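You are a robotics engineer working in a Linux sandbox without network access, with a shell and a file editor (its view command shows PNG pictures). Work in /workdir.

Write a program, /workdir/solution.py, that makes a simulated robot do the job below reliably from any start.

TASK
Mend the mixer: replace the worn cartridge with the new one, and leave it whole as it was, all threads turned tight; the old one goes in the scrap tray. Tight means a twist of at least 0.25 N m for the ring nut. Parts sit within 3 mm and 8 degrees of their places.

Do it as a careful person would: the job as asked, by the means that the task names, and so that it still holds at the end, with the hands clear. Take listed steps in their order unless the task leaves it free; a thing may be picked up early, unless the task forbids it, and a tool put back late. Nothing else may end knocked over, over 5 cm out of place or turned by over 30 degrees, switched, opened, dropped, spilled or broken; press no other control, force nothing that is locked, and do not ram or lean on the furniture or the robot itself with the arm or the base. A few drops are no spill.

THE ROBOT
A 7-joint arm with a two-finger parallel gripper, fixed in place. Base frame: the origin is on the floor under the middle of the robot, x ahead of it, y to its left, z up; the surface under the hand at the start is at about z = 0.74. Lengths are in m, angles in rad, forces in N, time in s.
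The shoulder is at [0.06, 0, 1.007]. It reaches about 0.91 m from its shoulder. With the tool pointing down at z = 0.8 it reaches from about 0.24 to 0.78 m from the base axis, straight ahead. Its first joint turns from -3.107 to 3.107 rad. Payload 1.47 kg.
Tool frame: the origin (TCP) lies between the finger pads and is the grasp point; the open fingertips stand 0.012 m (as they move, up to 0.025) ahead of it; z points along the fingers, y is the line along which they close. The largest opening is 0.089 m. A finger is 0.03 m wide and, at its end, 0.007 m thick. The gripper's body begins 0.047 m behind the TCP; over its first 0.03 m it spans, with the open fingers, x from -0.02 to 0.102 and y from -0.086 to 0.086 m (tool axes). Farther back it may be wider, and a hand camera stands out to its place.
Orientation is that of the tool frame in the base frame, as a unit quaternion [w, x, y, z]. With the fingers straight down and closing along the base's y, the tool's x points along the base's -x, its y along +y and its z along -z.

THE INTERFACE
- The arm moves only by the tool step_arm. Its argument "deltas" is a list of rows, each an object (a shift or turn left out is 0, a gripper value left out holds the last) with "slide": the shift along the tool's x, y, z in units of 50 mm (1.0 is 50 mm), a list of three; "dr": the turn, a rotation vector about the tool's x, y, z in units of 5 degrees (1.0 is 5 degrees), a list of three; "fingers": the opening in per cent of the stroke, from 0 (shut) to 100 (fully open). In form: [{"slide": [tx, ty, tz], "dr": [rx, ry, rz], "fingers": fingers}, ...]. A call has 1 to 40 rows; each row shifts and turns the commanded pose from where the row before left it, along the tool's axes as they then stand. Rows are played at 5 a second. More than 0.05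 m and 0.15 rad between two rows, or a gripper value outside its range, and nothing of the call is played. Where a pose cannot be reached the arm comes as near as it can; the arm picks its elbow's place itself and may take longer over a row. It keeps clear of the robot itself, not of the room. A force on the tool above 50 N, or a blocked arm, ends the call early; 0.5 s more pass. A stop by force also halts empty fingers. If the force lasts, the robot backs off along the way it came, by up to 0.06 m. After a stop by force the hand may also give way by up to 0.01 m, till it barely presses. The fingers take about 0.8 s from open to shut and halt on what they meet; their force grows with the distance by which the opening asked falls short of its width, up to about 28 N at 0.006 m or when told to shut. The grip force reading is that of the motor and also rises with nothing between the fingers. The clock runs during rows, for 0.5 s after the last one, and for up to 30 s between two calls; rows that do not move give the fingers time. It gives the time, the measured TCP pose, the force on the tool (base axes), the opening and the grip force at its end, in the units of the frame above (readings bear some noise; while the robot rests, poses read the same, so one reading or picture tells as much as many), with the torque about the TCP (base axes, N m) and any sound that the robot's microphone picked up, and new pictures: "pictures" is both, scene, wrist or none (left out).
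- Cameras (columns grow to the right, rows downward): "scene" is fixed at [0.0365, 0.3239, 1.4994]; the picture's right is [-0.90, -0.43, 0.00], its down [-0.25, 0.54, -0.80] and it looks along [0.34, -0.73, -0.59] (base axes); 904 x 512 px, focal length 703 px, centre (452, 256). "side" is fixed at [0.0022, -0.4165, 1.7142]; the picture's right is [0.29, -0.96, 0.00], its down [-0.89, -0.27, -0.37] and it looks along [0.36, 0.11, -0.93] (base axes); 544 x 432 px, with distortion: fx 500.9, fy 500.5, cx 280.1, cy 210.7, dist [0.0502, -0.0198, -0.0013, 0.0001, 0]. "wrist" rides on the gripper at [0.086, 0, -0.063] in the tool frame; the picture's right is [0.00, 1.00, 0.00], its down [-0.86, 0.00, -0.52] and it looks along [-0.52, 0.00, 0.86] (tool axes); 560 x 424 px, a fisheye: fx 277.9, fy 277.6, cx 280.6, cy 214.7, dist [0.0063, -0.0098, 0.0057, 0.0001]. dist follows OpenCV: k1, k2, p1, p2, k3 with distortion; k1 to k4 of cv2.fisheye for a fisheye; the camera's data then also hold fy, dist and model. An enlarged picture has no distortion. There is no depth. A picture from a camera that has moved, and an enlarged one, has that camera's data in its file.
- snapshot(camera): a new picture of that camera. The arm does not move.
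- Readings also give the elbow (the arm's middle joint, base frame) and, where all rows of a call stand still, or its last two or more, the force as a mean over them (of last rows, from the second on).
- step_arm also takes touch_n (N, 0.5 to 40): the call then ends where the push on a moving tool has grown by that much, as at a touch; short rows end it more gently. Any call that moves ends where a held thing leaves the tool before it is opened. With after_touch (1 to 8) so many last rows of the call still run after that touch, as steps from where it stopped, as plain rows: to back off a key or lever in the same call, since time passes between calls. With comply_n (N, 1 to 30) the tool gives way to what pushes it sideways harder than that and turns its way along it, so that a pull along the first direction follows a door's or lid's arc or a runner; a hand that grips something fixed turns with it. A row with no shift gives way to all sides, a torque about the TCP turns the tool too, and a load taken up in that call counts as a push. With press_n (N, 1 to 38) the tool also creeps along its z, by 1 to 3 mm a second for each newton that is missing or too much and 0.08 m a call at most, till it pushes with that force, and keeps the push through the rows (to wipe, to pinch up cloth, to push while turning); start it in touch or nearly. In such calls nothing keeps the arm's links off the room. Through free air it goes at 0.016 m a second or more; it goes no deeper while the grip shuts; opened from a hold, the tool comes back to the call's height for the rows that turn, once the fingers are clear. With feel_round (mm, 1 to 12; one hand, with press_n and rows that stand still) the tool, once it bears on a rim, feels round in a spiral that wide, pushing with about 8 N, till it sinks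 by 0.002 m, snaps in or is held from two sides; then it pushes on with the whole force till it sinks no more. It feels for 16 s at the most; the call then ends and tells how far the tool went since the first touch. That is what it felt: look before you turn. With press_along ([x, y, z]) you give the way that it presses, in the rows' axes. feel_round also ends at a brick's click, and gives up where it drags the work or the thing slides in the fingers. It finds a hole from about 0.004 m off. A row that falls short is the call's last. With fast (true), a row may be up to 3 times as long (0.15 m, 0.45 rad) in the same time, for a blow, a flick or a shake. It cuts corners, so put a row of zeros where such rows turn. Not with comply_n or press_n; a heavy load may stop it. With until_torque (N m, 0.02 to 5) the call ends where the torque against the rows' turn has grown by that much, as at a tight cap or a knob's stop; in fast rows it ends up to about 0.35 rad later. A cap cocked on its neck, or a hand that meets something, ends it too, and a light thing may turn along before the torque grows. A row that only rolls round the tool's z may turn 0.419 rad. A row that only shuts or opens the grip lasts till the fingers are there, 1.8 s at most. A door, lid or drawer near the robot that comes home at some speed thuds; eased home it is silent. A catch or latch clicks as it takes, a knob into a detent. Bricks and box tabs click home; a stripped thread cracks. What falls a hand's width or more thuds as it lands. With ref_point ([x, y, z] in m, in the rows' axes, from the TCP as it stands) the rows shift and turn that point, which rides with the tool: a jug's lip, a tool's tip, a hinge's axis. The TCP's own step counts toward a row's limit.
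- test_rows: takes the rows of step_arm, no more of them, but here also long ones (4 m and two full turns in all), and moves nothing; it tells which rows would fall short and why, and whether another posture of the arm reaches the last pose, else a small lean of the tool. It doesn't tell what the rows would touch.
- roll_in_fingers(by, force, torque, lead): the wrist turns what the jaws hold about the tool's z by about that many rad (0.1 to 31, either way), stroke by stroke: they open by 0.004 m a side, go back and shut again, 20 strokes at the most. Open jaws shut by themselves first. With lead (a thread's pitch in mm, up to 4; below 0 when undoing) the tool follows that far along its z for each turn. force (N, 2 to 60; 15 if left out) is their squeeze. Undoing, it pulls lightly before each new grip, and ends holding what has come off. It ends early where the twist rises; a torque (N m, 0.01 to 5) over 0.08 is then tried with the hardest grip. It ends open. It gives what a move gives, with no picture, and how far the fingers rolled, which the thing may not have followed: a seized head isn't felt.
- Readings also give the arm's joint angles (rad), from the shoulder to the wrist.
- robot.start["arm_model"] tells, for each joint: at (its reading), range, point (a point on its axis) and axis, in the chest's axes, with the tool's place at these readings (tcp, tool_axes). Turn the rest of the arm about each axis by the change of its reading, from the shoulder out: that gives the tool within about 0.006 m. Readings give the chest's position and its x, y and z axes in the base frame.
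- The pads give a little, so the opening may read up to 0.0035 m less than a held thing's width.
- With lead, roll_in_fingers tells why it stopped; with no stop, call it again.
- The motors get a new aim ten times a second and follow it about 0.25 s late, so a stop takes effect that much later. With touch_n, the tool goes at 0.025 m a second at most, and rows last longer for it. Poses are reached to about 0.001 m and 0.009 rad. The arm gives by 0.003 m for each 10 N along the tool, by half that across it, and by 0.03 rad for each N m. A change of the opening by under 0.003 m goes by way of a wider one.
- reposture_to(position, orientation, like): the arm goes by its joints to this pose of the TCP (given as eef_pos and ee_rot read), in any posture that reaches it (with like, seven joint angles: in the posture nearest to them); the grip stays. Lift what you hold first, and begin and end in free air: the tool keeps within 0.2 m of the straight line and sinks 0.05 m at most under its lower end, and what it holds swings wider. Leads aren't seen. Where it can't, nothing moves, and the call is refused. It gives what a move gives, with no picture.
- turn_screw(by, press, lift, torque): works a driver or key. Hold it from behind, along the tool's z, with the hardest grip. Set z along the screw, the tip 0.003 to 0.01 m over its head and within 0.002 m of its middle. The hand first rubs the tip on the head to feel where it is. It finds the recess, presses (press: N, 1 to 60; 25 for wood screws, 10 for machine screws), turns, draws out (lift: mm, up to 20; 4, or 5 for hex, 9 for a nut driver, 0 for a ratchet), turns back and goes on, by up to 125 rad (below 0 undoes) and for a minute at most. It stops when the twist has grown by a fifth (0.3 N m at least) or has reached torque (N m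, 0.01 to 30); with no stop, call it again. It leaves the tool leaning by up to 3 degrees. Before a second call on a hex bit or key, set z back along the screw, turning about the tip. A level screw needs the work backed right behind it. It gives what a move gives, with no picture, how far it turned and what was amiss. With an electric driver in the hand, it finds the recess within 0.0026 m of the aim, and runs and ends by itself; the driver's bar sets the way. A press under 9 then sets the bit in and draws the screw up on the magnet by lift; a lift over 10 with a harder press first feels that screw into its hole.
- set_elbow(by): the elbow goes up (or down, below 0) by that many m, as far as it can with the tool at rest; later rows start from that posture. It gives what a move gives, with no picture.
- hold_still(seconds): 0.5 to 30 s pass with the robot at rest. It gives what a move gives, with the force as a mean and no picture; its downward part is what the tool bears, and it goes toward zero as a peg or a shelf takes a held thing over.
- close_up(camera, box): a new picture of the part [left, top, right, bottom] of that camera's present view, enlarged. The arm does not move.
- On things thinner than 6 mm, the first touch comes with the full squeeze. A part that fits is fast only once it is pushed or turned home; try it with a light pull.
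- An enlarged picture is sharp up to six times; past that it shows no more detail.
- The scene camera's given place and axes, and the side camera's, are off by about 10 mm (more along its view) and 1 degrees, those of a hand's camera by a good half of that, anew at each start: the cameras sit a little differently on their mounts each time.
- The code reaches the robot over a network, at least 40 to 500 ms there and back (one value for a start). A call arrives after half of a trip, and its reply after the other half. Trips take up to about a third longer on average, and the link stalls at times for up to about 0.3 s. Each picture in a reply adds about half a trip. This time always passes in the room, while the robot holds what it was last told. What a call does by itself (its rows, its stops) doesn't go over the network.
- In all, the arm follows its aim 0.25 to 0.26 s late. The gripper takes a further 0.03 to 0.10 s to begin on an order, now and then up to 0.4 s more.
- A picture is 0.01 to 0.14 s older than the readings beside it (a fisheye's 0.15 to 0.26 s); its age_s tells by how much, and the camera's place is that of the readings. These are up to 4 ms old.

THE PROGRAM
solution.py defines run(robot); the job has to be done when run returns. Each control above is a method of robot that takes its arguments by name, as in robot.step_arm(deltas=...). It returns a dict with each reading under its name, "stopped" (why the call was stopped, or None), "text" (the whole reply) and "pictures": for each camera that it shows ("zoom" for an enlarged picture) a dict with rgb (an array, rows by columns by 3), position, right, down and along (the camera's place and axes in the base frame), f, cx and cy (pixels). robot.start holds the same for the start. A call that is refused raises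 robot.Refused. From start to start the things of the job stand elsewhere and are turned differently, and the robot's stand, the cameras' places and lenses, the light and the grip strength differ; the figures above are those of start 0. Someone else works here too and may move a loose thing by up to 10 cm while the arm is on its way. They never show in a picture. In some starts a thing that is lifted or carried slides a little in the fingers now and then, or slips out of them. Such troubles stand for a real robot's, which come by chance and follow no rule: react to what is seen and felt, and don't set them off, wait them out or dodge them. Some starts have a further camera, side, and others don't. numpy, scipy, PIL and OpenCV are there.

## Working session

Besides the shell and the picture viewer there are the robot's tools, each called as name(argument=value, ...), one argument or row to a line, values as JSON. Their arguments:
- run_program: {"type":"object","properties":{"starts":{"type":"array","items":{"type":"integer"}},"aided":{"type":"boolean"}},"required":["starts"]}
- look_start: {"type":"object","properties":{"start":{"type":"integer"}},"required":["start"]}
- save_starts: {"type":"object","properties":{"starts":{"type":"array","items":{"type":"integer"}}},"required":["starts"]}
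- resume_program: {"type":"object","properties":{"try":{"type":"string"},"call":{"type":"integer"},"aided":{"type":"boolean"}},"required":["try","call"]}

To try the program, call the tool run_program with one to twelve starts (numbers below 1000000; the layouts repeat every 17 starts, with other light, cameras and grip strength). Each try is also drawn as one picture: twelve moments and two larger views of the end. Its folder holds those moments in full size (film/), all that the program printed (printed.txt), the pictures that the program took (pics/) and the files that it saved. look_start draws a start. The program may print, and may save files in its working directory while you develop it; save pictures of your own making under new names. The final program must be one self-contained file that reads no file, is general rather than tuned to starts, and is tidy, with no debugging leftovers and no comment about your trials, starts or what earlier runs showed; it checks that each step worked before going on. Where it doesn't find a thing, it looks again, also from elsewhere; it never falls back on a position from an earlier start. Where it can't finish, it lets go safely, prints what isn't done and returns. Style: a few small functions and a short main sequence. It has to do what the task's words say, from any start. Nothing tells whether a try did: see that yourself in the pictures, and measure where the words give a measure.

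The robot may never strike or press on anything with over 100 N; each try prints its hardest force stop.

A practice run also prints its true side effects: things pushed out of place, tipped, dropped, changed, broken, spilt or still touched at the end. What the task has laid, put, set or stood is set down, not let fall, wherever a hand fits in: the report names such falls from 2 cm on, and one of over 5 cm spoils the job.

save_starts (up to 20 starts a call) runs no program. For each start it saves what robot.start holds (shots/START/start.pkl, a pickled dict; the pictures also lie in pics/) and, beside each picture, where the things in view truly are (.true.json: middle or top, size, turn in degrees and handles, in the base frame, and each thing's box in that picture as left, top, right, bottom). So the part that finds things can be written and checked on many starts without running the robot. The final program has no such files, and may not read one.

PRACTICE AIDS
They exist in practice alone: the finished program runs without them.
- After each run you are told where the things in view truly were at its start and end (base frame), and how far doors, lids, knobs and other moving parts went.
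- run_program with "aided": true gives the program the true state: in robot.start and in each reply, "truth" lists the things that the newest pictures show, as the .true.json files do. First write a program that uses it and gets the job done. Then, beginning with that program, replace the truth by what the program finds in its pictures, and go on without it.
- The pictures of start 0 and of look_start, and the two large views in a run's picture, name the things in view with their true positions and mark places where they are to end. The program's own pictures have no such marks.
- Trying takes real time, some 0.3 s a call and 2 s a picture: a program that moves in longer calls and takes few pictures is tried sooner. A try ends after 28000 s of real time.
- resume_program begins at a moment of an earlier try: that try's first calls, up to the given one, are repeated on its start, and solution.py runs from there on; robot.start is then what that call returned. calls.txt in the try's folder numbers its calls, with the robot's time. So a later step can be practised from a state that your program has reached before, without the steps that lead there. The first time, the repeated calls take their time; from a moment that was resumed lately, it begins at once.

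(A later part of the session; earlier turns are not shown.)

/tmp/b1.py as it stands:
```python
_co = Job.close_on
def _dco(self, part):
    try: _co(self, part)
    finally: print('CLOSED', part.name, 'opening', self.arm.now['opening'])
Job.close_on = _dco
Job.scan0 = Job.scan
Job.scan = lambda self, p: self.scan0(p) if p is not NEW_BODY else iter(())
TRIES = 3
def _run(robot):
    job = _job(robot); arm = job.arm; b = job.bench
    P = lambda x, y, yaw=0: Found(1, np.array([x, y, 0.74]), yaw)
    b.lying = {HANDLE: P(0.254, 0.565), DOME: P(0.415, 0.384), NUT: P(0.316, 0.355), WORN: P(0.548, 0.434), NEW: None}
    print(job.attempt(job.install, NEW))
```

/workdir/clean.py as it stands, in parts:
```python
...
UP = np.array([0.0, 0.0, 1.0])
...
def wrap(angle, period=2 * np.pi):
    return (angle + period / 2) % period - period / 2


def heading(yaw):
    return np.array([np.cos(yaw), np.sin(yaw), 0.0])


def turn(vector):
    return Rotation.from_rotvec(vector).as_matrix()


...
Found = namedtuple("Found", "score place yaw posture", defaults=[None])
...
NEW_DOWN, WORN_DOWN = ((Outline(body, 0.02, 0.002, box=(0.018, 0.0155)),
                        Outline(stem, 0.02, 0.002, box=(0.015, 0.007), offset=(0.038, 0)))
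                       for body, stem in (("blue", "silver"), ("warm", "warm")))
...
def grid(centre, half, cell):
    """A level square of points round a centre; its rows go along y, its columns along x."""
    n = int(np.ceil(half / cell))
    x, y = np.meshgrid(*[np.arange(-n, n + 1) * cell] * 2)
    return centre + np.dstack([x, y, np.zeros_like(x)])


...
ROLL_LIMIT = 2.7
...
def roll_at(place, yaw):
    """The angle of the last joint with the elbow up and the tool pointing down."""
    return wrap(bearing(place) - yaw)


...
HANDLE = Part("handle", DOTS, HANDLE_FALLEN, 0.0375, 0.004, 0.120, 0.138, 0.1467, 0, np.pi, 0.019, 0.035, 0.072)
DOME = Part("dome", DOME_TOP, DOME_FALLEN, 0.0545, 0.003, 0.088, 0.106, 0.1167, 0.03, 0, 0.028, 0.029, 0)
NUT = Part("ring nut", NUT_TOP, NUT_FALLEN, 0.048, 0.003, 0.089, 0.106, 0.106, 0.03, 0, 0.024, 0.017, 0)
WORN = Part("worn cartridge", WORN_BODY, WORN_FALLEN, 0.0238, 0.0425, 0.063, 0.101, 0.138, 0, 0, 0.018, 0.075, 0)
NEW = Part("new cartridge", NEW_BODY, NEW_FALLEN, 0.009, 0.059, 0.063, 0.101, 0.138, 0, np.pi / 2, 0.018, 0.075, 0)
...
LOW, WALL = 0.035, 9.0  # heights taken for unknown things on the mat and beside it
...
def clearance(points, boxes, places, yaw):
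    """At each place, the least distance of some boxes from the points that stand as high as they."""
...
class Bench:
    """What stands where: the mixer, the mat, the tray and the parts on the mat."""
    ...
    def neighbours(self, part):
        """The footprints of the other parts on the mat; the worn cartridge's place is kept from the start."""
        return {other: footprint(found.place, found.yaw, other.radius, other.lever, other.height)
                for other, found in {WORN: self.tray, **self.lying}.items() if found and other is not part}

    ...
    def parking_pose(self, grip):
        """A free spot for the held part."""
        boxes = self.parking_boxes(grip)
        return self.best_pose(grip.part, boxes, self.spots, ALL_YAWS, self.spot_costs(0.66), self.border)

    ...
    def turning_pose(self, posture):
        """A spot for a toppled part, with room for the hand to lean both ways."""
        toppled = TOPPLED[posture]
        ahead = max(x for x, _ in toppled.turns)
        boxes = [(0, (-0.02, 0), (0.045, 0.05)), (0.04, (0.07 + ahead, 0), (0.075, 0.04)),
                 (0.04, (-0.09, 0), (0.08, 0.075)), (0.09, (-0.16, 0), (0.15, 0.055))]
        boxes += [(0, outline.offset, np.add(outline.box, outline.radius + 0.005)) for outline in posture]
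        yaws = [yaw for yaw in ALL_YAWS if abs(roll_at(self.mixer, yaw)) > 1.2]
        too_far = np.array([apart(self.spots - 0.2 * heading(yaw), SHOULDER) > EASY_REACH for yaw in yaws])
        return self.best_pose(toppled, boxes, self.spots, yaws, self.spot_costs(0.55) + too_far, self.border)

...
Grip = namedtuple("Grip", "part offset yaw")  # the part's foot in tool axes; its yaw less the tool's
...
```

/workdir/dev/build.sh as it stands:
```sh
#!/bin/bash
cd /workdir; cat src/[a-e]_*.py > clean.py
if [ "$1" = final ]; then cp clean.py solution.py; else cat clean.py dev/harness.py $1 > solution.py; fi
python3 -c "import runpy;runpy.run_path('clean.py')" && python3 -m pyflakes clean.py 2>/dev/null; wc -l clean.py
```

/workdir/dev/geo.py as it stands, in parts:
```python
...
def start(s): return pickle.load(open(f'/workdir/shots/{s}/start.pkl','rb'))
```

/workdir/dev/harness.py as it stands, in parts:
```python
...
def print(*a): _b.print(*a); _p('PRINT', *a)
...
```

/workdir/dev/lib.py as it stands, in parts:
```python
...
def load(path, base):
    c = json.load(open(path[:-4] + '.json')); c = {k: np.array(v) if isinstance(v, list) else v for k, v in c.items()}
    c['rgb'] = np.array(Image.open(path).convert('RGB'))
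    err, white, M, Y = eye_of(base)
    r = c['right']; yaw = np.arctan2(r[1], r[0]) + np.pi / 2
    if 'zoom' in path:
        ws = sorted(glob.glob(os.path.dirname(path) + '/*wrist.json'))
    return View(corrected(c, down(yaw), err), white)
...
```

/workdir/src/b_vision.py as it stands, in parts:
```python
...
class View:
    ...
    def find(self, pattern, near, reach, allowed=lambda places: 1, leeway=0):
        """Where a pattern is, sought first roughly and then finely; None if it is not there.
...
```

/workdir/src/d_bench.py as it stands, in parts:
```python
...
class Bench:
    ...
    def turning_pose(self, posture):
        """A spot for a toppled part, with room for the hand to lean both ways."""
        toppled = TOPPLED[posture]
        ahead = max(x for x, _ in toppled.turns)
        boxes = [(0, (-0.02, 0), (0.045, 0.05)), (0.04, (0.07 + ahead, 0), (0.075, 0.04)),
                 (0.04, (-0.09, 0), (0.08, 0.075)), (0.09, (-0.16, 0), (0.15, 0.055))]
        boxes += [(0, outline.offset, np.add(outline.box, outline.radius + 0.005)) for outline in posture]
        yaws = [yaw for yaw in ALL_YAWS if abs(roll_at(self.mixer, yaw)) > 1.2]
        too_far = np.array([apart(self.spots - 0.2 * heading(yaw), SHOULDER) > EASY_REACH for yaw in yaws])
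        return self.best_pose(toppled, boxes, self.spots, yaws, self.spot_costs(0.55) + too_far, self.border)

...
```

View /workdir/runs/075_start1028/film.png

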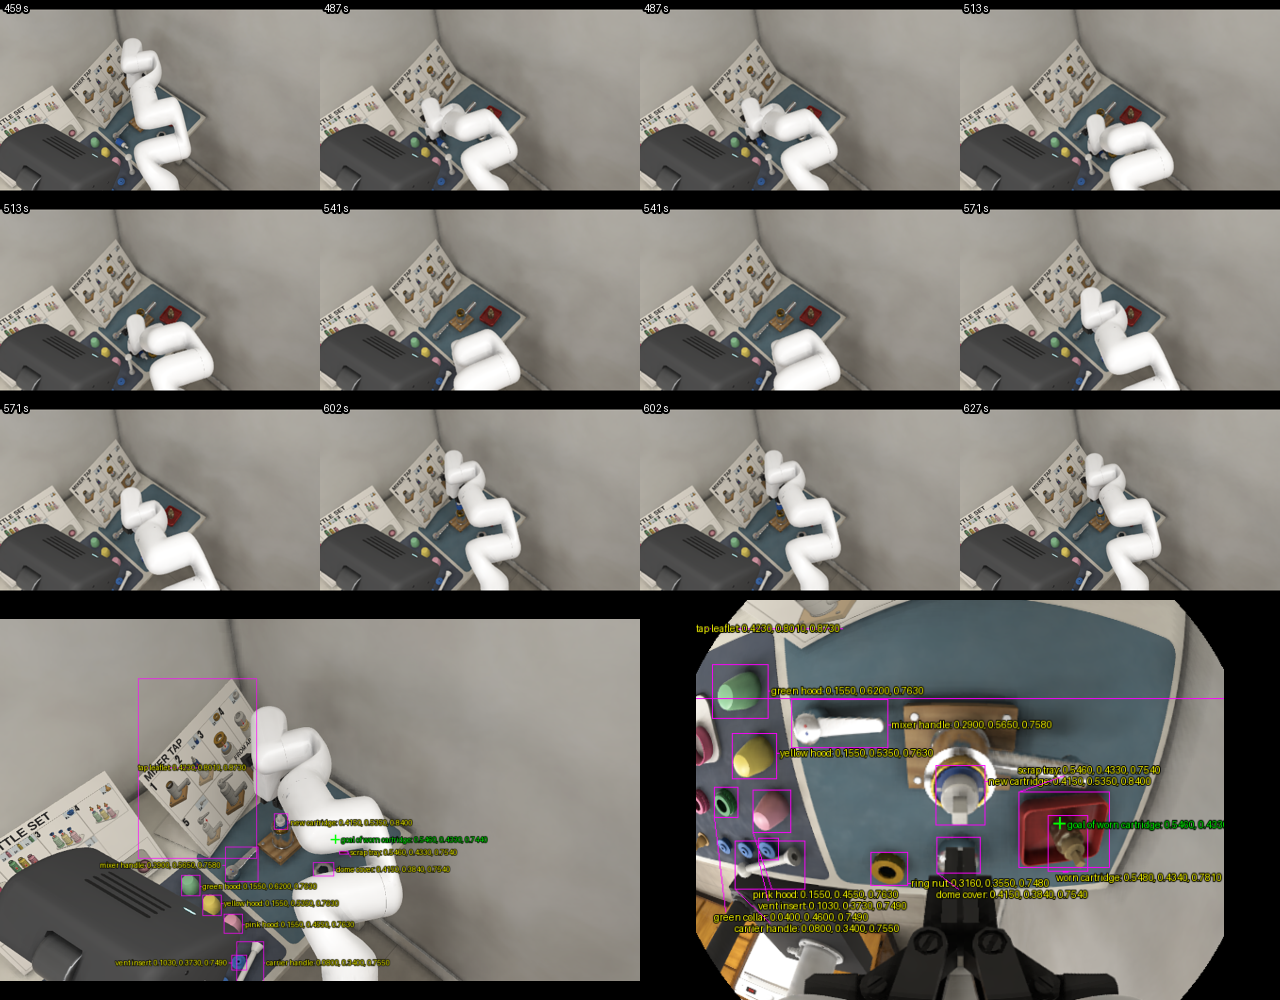

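```bash
cd /workdir && cat > /tmp/k.py <<'EOF'
import pickle, glob, numpy as np
from scipy.spatial.transform import Rotation as R
np.set_printoptions(precision=3, suppress=True, linewidth=200)
s = pickle.load(open(sorted(glob.glob('/workdir/shots/*/start.pkl'))[0], 'rb'))
m = s['arm_model']; print(m if len(str(m))<1500 else str(m)[:1500])
J = m['joints'] if 'joints' in m else m
def fk(q):
    Rm, t = np.eye(3), np.zeros(3); out = []
    for j, a in zip(J, q):
        p, ax = Rm @ np.array(j['point']) + t, Rm @ np.array(j['axis'])
        out.append((p + [0,0,1.007], ax))
        r = R.from_rotvec(ax * (a - j['at'])).as_matrix()
        Rm, t = r @ Rm, r @ (t - p) + p
    return out, Rm @ np.array(m['tcp']) + t + [0,0,1.007]
for q in ([1.293,0.049,-0.169,2.574,1.4,0.23,1.356],[1.361,0.194,-0.237,2.508,1.705,0.253,1.059],[1.553,0.986,-0.456,1.33,-0.021,1.817,2.67]):
    o, tcp = fk(q); print('tcp', tcp)
    for i in (3,4,5,6): print('  j', i+1, *o[i])
EOF
python3 /tmp/k.py; cat shots/*/pics/000_scene.true.json 2>/dev/null | python3 -c "
import sys,re
t=sys.stdin.read(); i=t.find('carrier handle'); print(t[i-20:i+500].replace('\n',' ').replace('  ',''))"; cat dev/turnmap.py
```

```text
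{'at': [1.78722, -0.94073, -0.94073, 1.66784, -0.80076, 2.00067, -2.4391], 'range': [[-3.05433, 3.05433], [-2.02458, 2.05949], [-3.05433, 3.05433], [-0.05236, 3.15905], [-3.05433, 3.05433], [-1.65806, 3.10669], [-3.05433, 3.05433]], 'point': [[0.06, 0.0, 0.0], [0.06, 0.0, 0.0], [0.1108, -0.2312, 0.1726], [0.1483, -0.2043, 0.1976], [0.4049, -0.0604, 0.3894], [0.4049, -0.0604, 0.3894], [0.463, -0.0114, 0.2924]], 'axis': [[0.0, 0.0, 1.0], [-0.9767, -0.2147, 0.0], [0.1734, -0.7891, 0.5892], [-0.6777, 0.3385, 0.6528], [0.6945, 0.5865, 0.4168], [-0.6454, 0.7638, 0.0005], [-0.0003, 0.0003, -1.0]], 'slides': [False, False, False, False, False, False, False], 'tcp': [0.4629, -0.0113, 0.1426], 'tool_axes': [[-1.0, 0.0009, 0.0003], [0.0009, 1.0, 0.0003], [-0.0003, 0.0003, -1.0]]}
: 114.0}, {"name": "carrier handle", "centre": [0.265, -0.027, 0.828], "size": [0.03, 0.03, 0.176], "yaw": -90.0, "tilt": 0, "foot_top_z": [0.74, 0.915], "box": [374, 485, 405, 512]}, {"name": "yellow hood", "centre": [0.435, -0.005, 0.763], "size": [0.045, 0.045, 0.045], "yaw": -90.0, "tilt": 0, "foot_top_z": [0.74, 0.785]}, {"name": "green hood", "centre": [0.52, -0.005, 0.763], "size": [0.045, 0.045, 0.045], "yaw": -90.0, "tilt": 0, "foot_top_z": [0.74, 0.785], "box": [183, 484, 224, 512]}, {"name": "pink hood",
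import pickle, glob, runpy, numpy as np, cv2, sys
G = runpy.run_path('/workdir/clean.py'); globals().update(G)
ims=[]
for f in sorted(glob.glob('/workdir/runs/033*/bench.pkl')+glob.glob('/workdir/runs/051*/bench.pkl')):
    d = pickle.load(open(f,'rb')); b = Bench.__new__(Bench); vars(b).update(d)
    b.away = heading(b.yaw + np.pi / 2) * np.sign(b.mixer @ heading(b.yaw + np.pi / 2))
    b.tray = b.tray and Found(*b.tray[:3]); b.lying = {NEW: d['lying'].get(NEW.name) and Found(*d['lying'][NEW.name][:3])}
    if '033' in f:
        mat = b.beyond==0
        cells = grid(b.mixer, 0.42, 0.005)*[1,1,0]
        walls = np.abs(beyond_hull(mat, -len(mat) * b.away[:2]) * 0.005 - 0.034) < 0.007
        b.obstacles = np.vstack([b.obstacles[b.obstacles[:,2]<1], cells[::2,::2][walls[::2,::2]]+WALL*UP])
    rec=[]
    bp = Bench.best_pose
    def spy(*a,**k):
        o=bp(b,*a,**k); rec.append(o); return o
    b.best_pose=spy
    b.turning_pose(LEVER_LEFT); r0=rec[-1][2]; b.turning_pose(LEVER_RIGHT); o=rec[-1]; print("%.3f"%r0,end=" ")
    L=lambda p:(p-b.mixer)@turn(b.yaw*UP)
    print(f.split('/')[-2], int(f.split('/')[-2].split('start')[1])%17, b.mixer[:2].round(2), 'spot', L(o[0])[:2].round(3), 'yaw %.0f'%np.degrees(wrap(o[1]-b.yaw)), 'room %.3f'%o[2], 'reach %.3f'%apart(o[0],SHOULDER))
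    im = np.zeros((330, 330, 3), np.uint8)
    px=lambda q:(int(165 + q[0] * 500), int(150 - q[1] * 500))
    for pts, col in ((b.spots, (80, 80, 0)), (b.obstacles[b.obstacles[:, 2] < 0.05], (0, 255, 255)), (b.obstacles[b.obstacles[:, 2] > 0.05], (0, 0, 255)), (o[0][None], (255, 255, 255))):
        for q in L(pts): cv2.circle(im, px(q), 2, col, -1)
    cv2.line(im,px(L(o[0])),px(L(o[0]-0.15*heading(o[1]))),(255,255,255),1)
    if b.lying[NEW]: cv2.circle(im,px(L(b.lying[NEW].place)),9,(255,0,0),-1)
    if b.tray: cv2.circle(im,px(L(b.tray.place)),9,(255,0,255),-1)
    cv2.line(im,px(np.zeros(2)),px(L(SHOULDER)),(0,255,0),1)
    cv2.putText(im,f.split('start')[1].split('/')[0],(5,20),0,0.6,(255,255,255))
    ims.append(im)
cv2.imwrite('/workdir/m.png',np.vstack([np.hstack(ims[i:i+4]) for i in range(0,16,4)]))Traceback (most recent call last):
  File "/tmp/k.py", line 16, in <module>
    o, tcp = fk(q); print('tcp', tcp)
             ~~^^^
  File "/tmp/k.py", line 10, in fk
    p, ax = Rm @ np.array(j['point']) + t, Rm @ np.array(j['axis'])
                          ~^^^^^^^^^
TypeError: string indices must be integers, not 'str'
```

```bash
cd /workdir && python3 - <<'EOF'
from PIL import Image
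a=[Image.open(f'runs/075_start1028/film/{n}') for n in ('04_513s.png','05_541s.png','07_571s.png')]
print(a[0].size)
w,h=a[0].size
c=[i.crop((int(w*.22),int(h*.45),int(w*.72),h)).resize((int(w*.5*1.0*904/w),int(h*.55*904/w))) for i in a]
m=Image.new('RGB',(sum(i.width for i in c),c[0].height))
x=0
for i in c: m.paste(i,(x,0)); x+=i.width
m.save('m.png')
EOF
```

```text
(640, 400)
```

View /workdir/m.png

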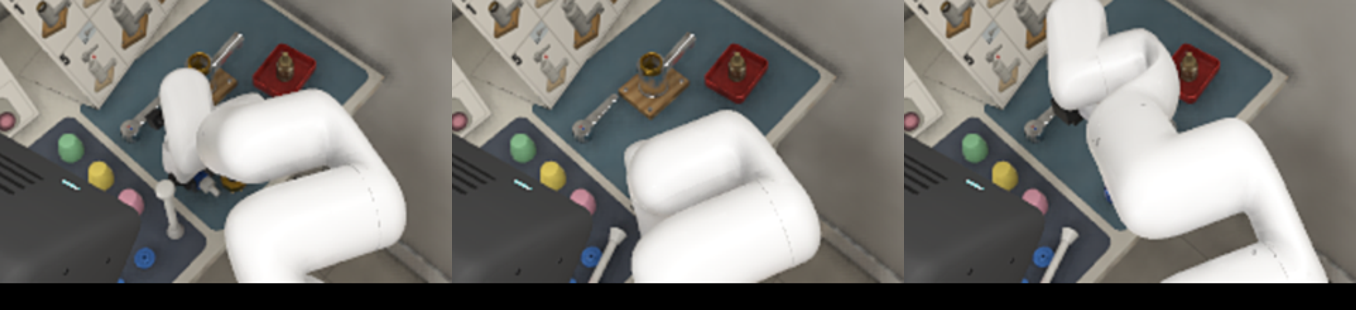

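```bash
cd /workdir && sed -i "s/^J = .*/J = [dict(point=p, axis=a, at=t) for p, a, t in zip(m['point'], m['axis'], m['at'])]/; s/; print(m if.*//" /tmp/k.py && python3 /tmp/k.py
```

```text
tcp [0.265 0.383 0.816]
  j 4 [0.087 0.061 1.297] [-0.902  0.432 -0.008]
  j 5 [0.191 0.274 1.038] [ 0.221  0.444 -0.868]
  j 6 [0.191 0.274 1.038] [0.213 0.847 0.488]
  j 7 [0.265 0.309 0.946] [-0.002  0.499 -0.866]
tcp [0.266 0.382 0.776]
  j 4 [0.094 0.102 1.285] [-0.903  0.428 -0.045]
  j 5 [0.199 0.293 1.009] [ 0.221  0.371 -0.902]
  j 6 [0.199 0.293 1.009] [0.487 0.759 0.432]
  j 7 [0.265 0.308 0.907] [ 0.003  0.493 -0.87 ]
tcp [0.266 0.383 0.791]
  j 4 [0.088 0.27  1.129] [-0.893  0.259 -0.367]
  j 5 [0.231 0.554 0.981] [ 0.44   0.672 -0.595]
  j 6 [0.231 0.554 0.981] [-0.891  0.244 -0.382]
  j 7 [0.266 0.509 0.872] [ 0.001 -0.841 -0.54 ]
```

```bash
cd /workdir && cat > /tmp/tp.py <<'EOF'
import pickle, glob, runpy, numpy as np, cv2, sys
from multiprocessing import Pool
src = open('/workdir/clean.py').read()
def one(args):
    f, wide = args
    G = {}
    s = src if not wide else src.replace("(0.09, (-0.16, 0), (0.15, 0.055))]", "(0.09, (-0.16, 0), (0.15, 0.055)), (0.14, (0, 0), (0.12, %f))]" % wide)
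    exec(s, G); globals().update({k: v for k, v in G.items() if not k.startswith('__')})
    d = pickle.load(open(f,'rb')); b = Bench.__new__(Bench); vars(b).update(d)
    b.away = heading(b.yaw + np.pi / 2) * np.sign(b.mixer @ heading(b.yaw + np.pi / 2))
    if 'border' not in d:
        cells = grid(b.mixer, 0.42, 0.005)*[1,1,0]
        low = b.obstacles[b.obstacles[:,2] == LOW]
        idx = np.rint((low - b.mixer) / 0.005).astype(int) + len(b.beyond) // 2
        be = b.beyond[idx[:,1], idx[:,0]]
        b.border = low[np.abs(be) < 0.012]
        b.obstacles = np.vstack([low[be <= -0.012], b.obstacles[b.obstacles[:,2] != LOW]])
    b.tray = b.tray and Found(*b.tray[:3]); b.lying = {NEW: d['lying'].get(NEW.name) and Found(*d['lying'][NEW.name][:3])}
    if '1028' in f:
        P = lambda x, y, yaw=0: Found(1, np.array([x, y, 0.74]), yaw)
        b.lying = {HANDLE: P(0.254, 0.565), DOME: P(0.415, 0.384), NUT: P(0.316, 0.355), WORN: P(0.548, 0.434), NEW: None}
    else:
        for part in (HANDLE, DOME, NUT):
            g = Grip(part, np.zeros(3), 0 if abs(roll_at(b.mixer, b.yaw)) < ROLL_LIMIT else np.pi)
            p, y = b.parking_pose(g); b.lying[part] = Found(1, p, y + g.yaw if part.flats else 0)
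    b.lying[NEW] = None
    rec = []; bp = Bench.best_pose
    def spy(part, boxes, places, yaws, costs, *sh):
        o = bp(b, part, boxes, places, yaws, costs, *sh)
        pts = np.vstack([b.obstacles, *sh, *b.neighbours(part).values()])
        rec.append([clearance(pts, [bx], o[0][None], o[1])[0] for bx in boxes]); return o
    b.best_pose = spy
    p, y = b.turning_pose(NEW_DOWN)
    L = lambda p: (p - b.mixer) @ turn(b.yaw * UP)
    car = b.mixer + turn(b.yaw * UP) @ [-0.238, -0.17, 0]
    rel = (car - p) @ turn(y * UP)
    return '%s w%.2f spot %s yaw %4.0f carrier %s rooms %s' % (f.split('/')[-2], wide, L(p)[:2].round(2), np.degrees(wrap(y - b.yaw)), rel[:2].round(2), np.round(np.array(rec[-1]) * 1000).astype(int))
fs = ['/workdir/runs/073_start1028/bench.pkl'] + sorted(glob.glob('/workdir/runs/05[1-9]*/bench.pkl') + glob.glob('/workdir/runs/07[01]*/bench.pkl'))
seen = {}
for f in fs: seen.setdefault(int(f.split('start')[1].split('/')[0]) % 17, f)
import os; print(os.cpu_count(), len(seen))
with Pool(4) as pool:
    for r in pool.imap(one, [(f, w) for f in seen.values() for w in (0, 0.11)]): print(r, flush=True)
EOF
OMP_NUM_THREADS=1 timeout 400 python3 /tmp/tp.py
```

```text
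2 17
073_start1028 w0.00 spot [-0.15 -0.14] yaw  -90 carrier [ 0.03 -0.09] rooms [-7 34 -5  0  8 13]
073_start1028 w0.11 spot [-0.11 -0.14] yaw  -90 carrier [ 0.03 -0.13] rooms [-9 72  7  5  0 -9 -7]
051_start11 w0.00 spot [-0.04 -0.15] yaw  112 carrier [0.06 0.19] rooms [ 16  26  30 111  30  26]
051_start11 w0.11 spot [-0.04 -0.15] yaw  112 carrier [0.06 0.19] rooms [ 16  26  30 111  42  30  26]
051_start2 w0.00 spot [-0.03  0.11] yaw  180 carrier [0.21 0.28] rooms [ 0 30  5  0 27 36]
051_start2 w0.11 spot [-0.11 -0.13] yaw  -90 carrier [ 0.04 -0.13] rooms [ 6 70  7  0  0 46 40]
051_start3 w0.00 spot [-0.11 -0.21] yaw  -90 carrier [-0.04 -0.13] rooms [-5 67  9 27 -5 -4]
051_start3 w0.11 spot [-0.11 -0.21] yaw  -90 carrier [-0.04 -0.13] rooms [-5 67  9 27  0 -5 -4]
051_start7 w0.00 spot [-0.08 -0.18] yaw -179 carrier [ 0.16 -0.01] rooms [ 1  5 77 60 21 27]
051_start7 w0.11 spot [-0.08 -0.18] yaw -179 carrier [ 0.16 -0.01] rooms [ 1  5 77 60 30 21 27]
052_start16 w0.00 spot [-0.15 -0.17] yaw  -90 carrier [ 0.   -0.09] rooms [ 7 40  5 25 37 20]
052_start16 w0.11 spot [ 0.09 -0.16] yaw  112 carrier [0.12 0.31] rooms [ 1  0 56 41 62 30 30]
053_start204 w0.00 spot [ 0.02 -0.11] yaw  136 carrier [0.14 0.22] rooms [-3 -4 50  2 19  7]
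053_start204 w0.11 spot [ 0.02 -0.11] yaw  136 carrier [0.14 0.22] rooms [-3 -4 50  2 87 19  7]
053_start205 w0.00 spot [-0.05 -0.17] yaw  -67 carrier [-0.07 -0.17] rooms [-4 49  8  3 20  0]
053_start205 w0.11 spot [-0.05 -0.17] yaw  -67 carrier [-0.07 -0.17] rooms [-4 49  8  3 22 20  0]
053_start208 w0.00 spot [-0.09 -0.06] yaw  135 carrier [0.03 0.18] rooms [-8  2  3 23 20  4]
053_start208 w0.11 spot [ 0.15 -0.18] yaw  -23 carrier [-0.36 -0.14] rooms [ -7  -5  23  26 -10  20  14]
053_start219 w0.00 spot [-0.15 -0.18] yaw  -90 carrier [-0.01 -0.09] rooms [ 0 40  5  5 26  0]
053_start219 w0.11 spot [ 0.19 -0.22] yaw  -90 carrier [-0.05 -0.43] rooms [ -6  60  25  14 -10  -5  -4]
054_start311 w0.00 spot [ 0.01 -0.13] yaw  135 carrier [0.15 0.2 ] rooms [19 17 71 22 37 20]
054_start311 w0.11 spot [ 0.01 -0.13] yaw  135 carrier [0.15 0.2 ] rooms [19 17 71 22 77 37 20]
```

```bash
cd /workdir && pkill -f /tmp/tp.py; python3 - <<'EOF'
p='src/d_bench.py'; s=open(p).read()
a='''(0.04, (-0.09, 0), (0.08, 0.075)), (0.09, (-0.16, 0), (0.15, 0.055))]'''
b='''(0.04, (-0.09, 0), (0.08, 0.075)), (0.09, (-0.16, 0), (0.15, 0.055)),
                 (0.14, (0.02, 0), (0.14, 0.11))]  # the wrist swings wide of the hand'''
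assert s.count(a)==1; open(p,'w').write(s.replace(a,b))
EOF
python3 dev/resume.py 073_start1028 /tmp/b1.py; grep -n -A14 "def turning_pose" clean.py
```

```text
1147 clean.py
595:    def turning_pose(self, posture):
596-        """A spot for a toppled part, with room for the hand to lean both ways."""
597-        toppled = TOPPLED[posture]
598-        ahead = max(x for x, _ in toppled.turns)
599-        boxes = [(0, (-0.02, 0), (0.045, 0.05)), (0.04, (0.07 + ahead, 0), (0.075, 0.04)),
600-                 (0.04, (-0.09, 0), (0.08, 0.075)), (0.09, (-0.16, 0), (0.15, 0.055)),
601-                 (0.14, (0.02, 0), (0.14, 0.11))]  # the wrist swings wide of the hand
602-        boxes += [(0, outline.offset, np.add(outline.box, outline.radius + 0.005)) for outline in posture]
603-        yaws = [yaw for yaw in ALL_YAWS if abs(roll_at(self.mixer, yaw)) > 1.2]
604-        too_far = np.array([apart(self.spots - 0.2 * heading(yaw), SHOULDER) > EASY_REACH for yaw in yaws])
605-        return self.best_pose(toppled, boxes, self.spots, yaws, self.spot_costs(0.55) + too_far, self.border)
606-
607-    def tray_pose(self, tray):
608-        """Where to stand the worn cartridge in the tray."""
609-        shifts = grid(np.zeros(3), 1, 0.5).reshape(-1, 3) * [0.012, 0.022, 0]
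```

resume_program(
  try="073_start1028",
  call=257,
  aided=true,
)

```text
start 1028: the program ran to its end; ended at 590 s after 63 calls; force stops 0; side effects: none; picture: runs/076_start1028/film.png
truly, at the start (base frame, m): new cartridge middle [0.365, 0.438, 0.777], turned -15.0 degrees; dome cover middle [0.415, 0.535, 0.843], turned 0.0 degrees; mixer handle middle [0.451, 0.535, 0.878], turned 0.0 degrees; scrap top [0.546, 0.433, 0.744], turned -82.0 degrees; carrier handle middle [0.177, 0.365, 0.828], turned 0.0 degrees
truly, at the end (base frame, m): new cartridge middle [0.3, 0.465, 0.758], turned -1.0 degrees; ring nut middle [0.316, 0.355, 0.748], turned -91.0 degrees; dome cover middle [0.415, 0.384, 0.754], turned -45.0 degrees; mixer handle middle [0.29, 0.565, 0.758], turned 0.0 degrees; worn cartridge middle [0.548, 0.434, 0.781], turned 63.0 degrees; scrap top [0.546, 0.433, 0.744], turned -82.0 degrees; carrier handle middle [0.177, 0.365, 0.828], turned 0.0 degrees; pink hood middle [0.155, 0.455, 0.763], turned 0.0 degrees; yellow hood middle [0.155, 0.535, 0.763], turned 0.0 degrees; vent insert middle [0.107, 0.365, 0.749], turned 0.0 degrees; green hood middle [0.155, 0.62, 0.763], turned 0.0 degrees; green collar middle [0.04, 0.46, 0.749], turned 0.0 degrees; scrap tray middle [0.546, 0.433, 0.754], turned -82.0 degrees; vent insert middle [0.041, 0.365, 0.749], turned 0.0 degrees; vent insert middle [-0.025, 0.365, 0.749], turned 0.0 degrees; tap leaflet middle [0.423, 0.801, 0.873], turned 16.0 degrees
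CLOSED toppled cartridge opening 0.0353
Setback: the toppled cartridge slipped out of the fingers
CLOSED toppled cartridge opening 0.0344
Setback: the toppled cartridge slipped out of the fingers
CLOSED toppled cartridge opening 0.0349
Setback: the toppled cartridge slipped out of the fingers
False
```

```bash
cd /workdir && grep -v "^PIC" runs/076_start1028/log.txt | cut -c1-230 | grep -v "scan\|^EYE" | sed 's/pick_from_mat>turn_over>//' | head -80
```

```text
FIND 4 fallen new reach 0.250 0.69 [0.2489 0.524  0.74  ] 
POSE toppled cartridge 1 [-0.166 -0.011] yaw 90 room -0.032
  #5 step visit>travel t469 [0.415, 0.535, 0.961] y89.9 F [0.4, 0.2, 0.8] T 0.0 o 0.0178 j 0.344 -0.476  
  #6 step visit>travel t471 [0.2486, 0.5258, 0.9617] y89.7 F [-0.8, -0.7, 0.6] T -0.03 o 0.0178 j 0.442 -0.237  
  #7 step visit t472 [0.2488, 0.5262, 0.9617] y89.7 F [-0.4, 0.5, -0.2] T -0.02 o 0.0178 j 0.442 -0.239  
FIND 8 fallen new reach 0.110 0.71 [0.2429 0.5167 0.74  ] 
POSE toppled cartridge 1 [-0.172 -0.019] yaw 92 room -0.040
  #9 step visit>travel t474 [0.2437, 0.5165, 0.9596] y91.1 F [-0.2, -0.1, -0.7] T -0.01 o 0.0178 j 0.45 -0.269  
  #10 step visit t475 [0.2437, 0.5168, 0.9597] y91.1 F [-0.1, -0.4, 0.2] T 0.01 o 0.0178 j 0.45 -0.269  
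FIND 11 fallen new reach 0.110 0.71 [0.2434 0.5175 0.74  ] 
  #12 step pick_from_mat>turn_over t478 [0.2437, 0.5167, 0.9597] y91.1 F [-0.1, -0.8, -0.1] T 0.01 o 0.0178 j 0.45 -0.269  
FIND 13 new cartridge reach 0.030 0.37 [0.2449 0.5013 0.74  ] err 2.9
  #14 step pick_from_mat>turn_over t480 [0.2437, 0.5167, 0.9597] y91.1 F [0.7, 0.2, -0.5] T 0.01 o 0.0528 j 0.45 -0.269  
  #15 step pick_from_mat>turn_over touch_n t488 [0.2426, 0.5156, 0.8199] y91.1 F [-0.6, -0.1, 0.4] T 0.02 o 0.0528 j 0.403 -0.195  
  #16 step grasp t488 [0.2434, 0.5168, 0.8069] y98.2 F [-0.3, 0.3, 0.1] T 0.0 o 0.0528 j 0.417 -0.298  
  #17 step grasp touch_n t491 [0.2436, 0.5166, 0.771] y98.1 F [-0.1, 0.1, 0.2] T 0.05 o 0.0528 j 0.389 -0.272  
  #18 step grasp t492 [0.2436, 0.5166, 0.7712] y98.1 F [-0.3, 0.1, 0.2] T 0.0 o 0.0353 j 0.389 -0.272  
PRINT CLOSED toppled cartridge opening 0.0353
  #19 step lift t494 [0.2437, 0.5167, 0.7829] y98.1 F [0.0, -0.4, -0.7] T 0.0 o 0.0353 j 0.4 -0.281  
  #20 step lift t497 [0.2426, 0.5163, 0.9608] y98.2 F [-1.0, 1.4, -0.6] T 0.0 o 0.0349 j 0.492 -0.38  
POSE toppled cartridge 1411 [-0.109 -0.14 ] yaw -90 room -0.009
  #21 step travel t510 [0.2988, 0.4085, 0.9596] y91.0 F [1.1, 0.2, 0.3] T 0.01 o 0.0 j 0.415 -0.534 thud stopped in row 12: the held thing left the tool; the commanded pose is
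PRINT Setback: the toppled cartridge slipped out of the fingers
  #22 step recover t511 [0.298, 0.4091, 0.9594] y91.1 F [0.2, 0.1, -0.4] T 0.03 o 0.018 j 0.417 -0.536  
  #23 step recover t512 [0.298, 0.4091, 0.9594] y91.1 F [0.0, 0.7, -0.3] T 0.02 o 0.018 j 0.417 -0.536  
FIND 28 fallen new reach 0.250 0.68 [0.2836 0.4585 0.74  ] 
POSE toppled cartridge 1 [-0.131 -0.077] yaw -87 room 0.000
  #29 step visit>travel t526 [0.2843, 0.4601, 0.959] y-86.9 F [0.6, 1.0, 0.5] T -0.02 o 0.018 j -0.066 2.627  
  #30 step visit t527 [0.2844, 0.4603, 0.9586] y-86.8 F [0.0, 0.2, 0.2] T -0.04 o 0.018 j -0.066 2.625  
FIND 31 fallen new reach 0.110 0.73 [0.2861 0.4617 0.74  ] 
  #32 step pick_from_mat>turn_over t529 [0.2845, 0.4603, 0.9587] y-86.8 F [-0.5, -0.3, -0.3] T 0.0 o 0.018 j -0.066 2.625  
FIND 33 new cartridge reach 0.030 none 
  #34 step pick_from_mat>turn_over t531 [0.2845, 0.4603, 0.9587] y-86.8 F [-0.7, 0.3, 0.6] T 0.02 o 0.0527 j -0.066 2.625  
  #35 step pick_from_mat>turn_over touch_n t538 [0.287, 0.4592, 0.8187] y-86.9 F [0.1, -0.2, -0.5] T -0.01 o 0.0527 j -0.049 2.609  
  #36 step grasp t539 [0.2868, 0.461, 0.8076] y-90.6 F [0.2, -0.1, -0.4] T 0.05 o 0.0527 j -0.058 2.672  
  #37 step grasp t540 [0.286, 0.4614, 0.8077] y-90.5 F [-0.6, 0.1, 0.5] T 0.0 o 0.0527 j -0.058 2.672  
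  #38 step grasp touch_n t542 [0.2864, 0.4613, 0.7727] y-90.5 F [0.4, 0.3, -0.1] T -0.04 o 0.0527 j -0.052 2.667  
  #39 step grasp t544 [0.2861, 0.4612, 0.7726] y-90.5 F [-0.2, 0.4, -1.0] T 0.01 o 0.0344 j -0.052 2.667  
PRINT CLOSED toppled cartridge opening 0.0344
  #40 step lift t546 [0.2853, 0.4618, 0.7855] y-90.5 F [0.3, 0.7, -0.5] T 0.01 o 0.0344 j -0.054 2.67  
  #41 step lift t549 [0.2851, 0.4609, 0.9086] y-90.5 F [-0.2, -0.5, 0.1] T 0.0 o 0.0 j -0.056 2.688  stopped in row 12: the held thing left the tool; the commanded pose is
PRINT Setback: the toppled cartridge slipped out of the fingers
  #42 step recover t550 [0.2849, 0.4603, 0.9076] y-90.5 F [-0.1, -0.6, 0.3] T 0.0 o 0.0179 j -0.056 2.688  
  #43 step recover t552 [0.2845, 0.4611, 0.9599] y-90.4 F [-0.4, -0.3, -0.1] T 0.01 o 0.0179 j -0.049 2.69  
FIND 48 fallen new reach 0.250 0.72 [0.2951 0.4495 0.74  ] 
POSE toppled cartridge 1 [-0.12  -0.086] yaw 81 room -0.008
  #49 step visit>travel t563 [0.4161, 0.5349, 0.9605] y80.9 F [-0.1, 0.4, -0.3] T 0.0 o 0.0179 j 0.396 -0.302  
  #50 step visit>travel t565 [0.2969, 0.4509, 0.9586] y81.2 F [-0.2, 0.6, 0.0] T -0.01 o 0.0179 j 0.485 -0.274  
  #51 step visit t566 [0.297, 0.4508, 0.9586] y81.2 F [0.1, 1.1, -0.3] T 0.02 o 0.0179 j 0.485 -0.276  
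FIND 52 fallen new reach 0.110 0.71 [0.2914 0.4465 0.74  ] 
  #53 step pick_from_mat>turn_over t568 [0.297, 0.4509, 0.9586] y81.2 F [-0.3, 0.1, 0.2] T 0.02 o 0.0179 j 0.485 -0.276  
FIND 54 new cartridge reach 0.030 0.40 [0.2903 0.4312 0.74  ] err 1.9
  #55 step pick_from_mat>turn_over t570 [0.297, 0.4509, 0.9586] y81.2 F [0.5, 0.8, 0.2] T -0.03 o 0.0527 j 0.485 -0.276  
  #56 step pick_from_mat>turn_over touch_n t578 [0.2907, 0.4469, 0.8196] y81.2 F [-0.5, 0.7, 0.0] T -0.02 o 0.0527 j 0.443 -0.176  
  #57 step grasp t578 [0.2906, 0.4463, 0.8066] y87.6 F [0.2, 0.0, 0.6] T -0.02 o 0.0527 j 0.45 -0.264  
  #58 step grasp t579 [0.2921, 0.4462, 0.8077] y87.4 F [-0.4, -0.4, -0.1] T -0.01 o 0.0527 j 0.45 -0.267  
  #59 step grasp t580 [0.2913, 0.4469, 0.8076] y87.6 F [0.4, 0.5, 0.0] T -0.03 o 0.0527 j 0.45 -0.264  
  #60 step grasp touch_n t582 [0.2917, 0.4461, 0.7724] y87.5 F [0.4, 0.2, 0.4] T 0.03 o 0.0527 j 0.41 -0.213  
  #61 step grasp t584 [0.2916, 0.4462, 0.7725] y87.5 F [-0.1, 0.1, -0.1] T 0.02 o 0.0349 j 0.41 -0.215  
PRINT CLOSED toppled cartridge opening 0.0349
  #62 step lift t586 [0.2919, 0.4468, 0.7843] y87.6 F [0.4, 0.3, -1.3] T 0.03 o 0.0349 j 0.428 -0.237  
  #63 step lift t590 [0.2916, 0.4464, 0.9593] y87.6 F [-0.3, 0.2, -0.9] T -0.01 o 0.0 j 0.52 -0.384 thud stopped in row 15: the held thing left the tool; the commanded pose is
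PRINT Setback: the toppled cartridge slipped out of the fingers
PRINT False
```

```bash
cd /workdir && sed -i '/^TRIES = 3/d' /tmp/b1.py && python3 dev/resume.py 073_start1028 /tmp/b1.py
```

```text
1147 clean.py
```

resume_program(
  try="073_start1028",
  call=257,
  aided=true,
)

```text
start 1028: the program ran to its end; ended at 803 s after 159 calls; force stops 0; side effects: none; picture: runs/077_start1028/film.png
truly, at the start (base frame, m): new cartridge middle [0.365, 0.438, 0.777], turned -15.0 degrees; dome cover middle [0.415, 0.535, 0.843], turned 0.0 degrees; mixer handle middle [0.451, 0.535, 0.878], turned 0.0 degrees; scrap top [0.546, 0.433, 0.744], turned -82.0 degrees; carrier handle middle [0.177, 0.365, 0.828], turned 0.0 degrees
truly, at the end (base frame, m): new cartridge middle [0.416, 0.534, 0.84], turned -180.0 degrees; ring nut middle [0.324, 0.328, 0.748], turned -93.0 degrees; dome cover middle [0.415, 0.384, 0.754], turned -45.0 degrees; mixer handle middle [0.29, 0.565, 0.758], turned 0.0 degrees; worn cartridge middle [0.548, 0.434, 0.781], turned 63.0 degrees; scrap top [0.546, 0.433, 0.744], turned -82.0 degrees; scrap tray middle [0.546, 0.433, 0.754], turned -82.0 degrees; tap leaflet middle [0.423, 0.801, 0.873], turned 16.0 degrees; carrier handle middle [0.177, 0.365, 0.828], turned 0.0 degrees; yellow hood middle [0.155, 0.535, 0.763], turned 0.0 degrees; pink hood middle [0.155, 0.455, 0.763], turned 0.0 degrees; green hood middle [0.155, 0.62, 0.763], turned 0.0 degrees; vent insert middle [0.107, 0.365, 0.749], turned 0.0 degrees; green collar middle [0.04, 0.46, 0.749], turned 0.0 degrees
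CLOSED toppled cartridge opening 0.035
Setback: the toppled cartridge did not come to stand
CLOSED toppled cartridge opening 0.0348
CLOSED toppled cartridge opening 0.0347
CLOSED toppled cartridge opening 0.0344
CLOSED toppled cartridge opening 0.0343
CLOSED new cartridge opening 0.0092
True
```

```bash
cd /workdir && dev/build.sh final && cmp clean.py solution.py && grep "POSE\|PRINT" runs/077_start1028/log.txt
```

```text
1147 clean.py
POSE toppled cartridge 1 [-0.166 -0.011] yaw 90 room -0.032
POSE toppled cartridge 1 [-0.172 -0.018] yaw -82 room -0.038
POSE toppled cartridge 1 [-0.172 -0.011] yaw -83 room -0.038
PRINT CLOSED toppled cartridge opening 0.035
POSE toppled cartridge 1411 [-0.109 -0.14 ] yaw -90 room -0.009
PRINT Setback: the toppled cartridge did not come to stand
POSE toppled cartridge 1 [-0.112 -0.143] yaw 87 room -0.004
PRINT CLOSED toppled cartridge opening 0.0348
POSE toppled cartridge 1411 [-0.109 -0.14 ] yaw -90 room -0.009
PRINT CLOSED toppled cartridge opening 0.0347
POSE new cartridge 1 [-0.109 -0.14 ] yaw 0 room 0.026
POSE toppled cartridge 1 [-0.102 -0.134] yaw -89 room 0.006
PRINT CLOSED toppled cartridge opening 0.0344
POSE toppled cartridge 1411 [-0.109 -0.14 ] yaw -90 room -0.009
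PRINT CLOSED toppled cartridge opening 0.0343
POSE new cartridge 1 [-0.109 -0.14 ] yaw 0 room 0.026
POSE new cartridge 1 [-0.109 -0.168] yaw 10 room 0.039
PRINT CLOSED new cartridge opening 0.0092
PRINT True
```

```bash
cd /workdir && dev/build.sh final && cmp clean.py solution.py && diff solution.py solution_073.py
```

```text
1147 clean.py
558c558
<         """Where to grip a toppled part. Only the handle's round hub can be gripped askew without jamming."""
---
>         """Where to grip a toppled part."""
560,561c560
<         skews = (0, 0.3, -0.3, 0.6, -0.6) if found.posture == LEVER_DOWN else (0,)
<         return self.grip_pose(toppled, found._replace(yaw=found.yaw + toppled.twist), skews)
---
>         return self.grip_pose(toppled, found._replace(yaw=found.yaw + toppled.twist), (0, 0.3, -0.3, 0.6, -0.6))
600,601c599
<                  (0.04, (-0.09, 0), (0.08, 0.075)), (0.09, (-0.16, 0), (0.15, 0.055)),
<                  (0.14, (0.02, 0), (0.14, 0.11))]  # the wrist swings wide of the hand
---
>                  (0.04, (-0.09, 0), (0.08, 0.075)), (0.09, (-0.16, 0), (0.15, 0.055))]
903,905c901,904
<         if toppled.flats and found.posture != LEVER_DOWN:
<             yaw += wrap(found.yaw + toppled.twist - yaw, toppled.flats)
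<         arm.fingers(toppled.width + FINGER_PLAY)
---
>         skew = wrap(yaw - found.yaw - toppled.twist, toppled.flats) if toppled.flats else 0
>         if found.posture != LEVER_DOWN:  # unless they hold the round hub, the fingers turn the part square
>             found = found._replace(yaw=found.yaw + skew)
>         arm.fingers(toppled.width + FINGER_PLAY + 0.03 * abs(skew))
```

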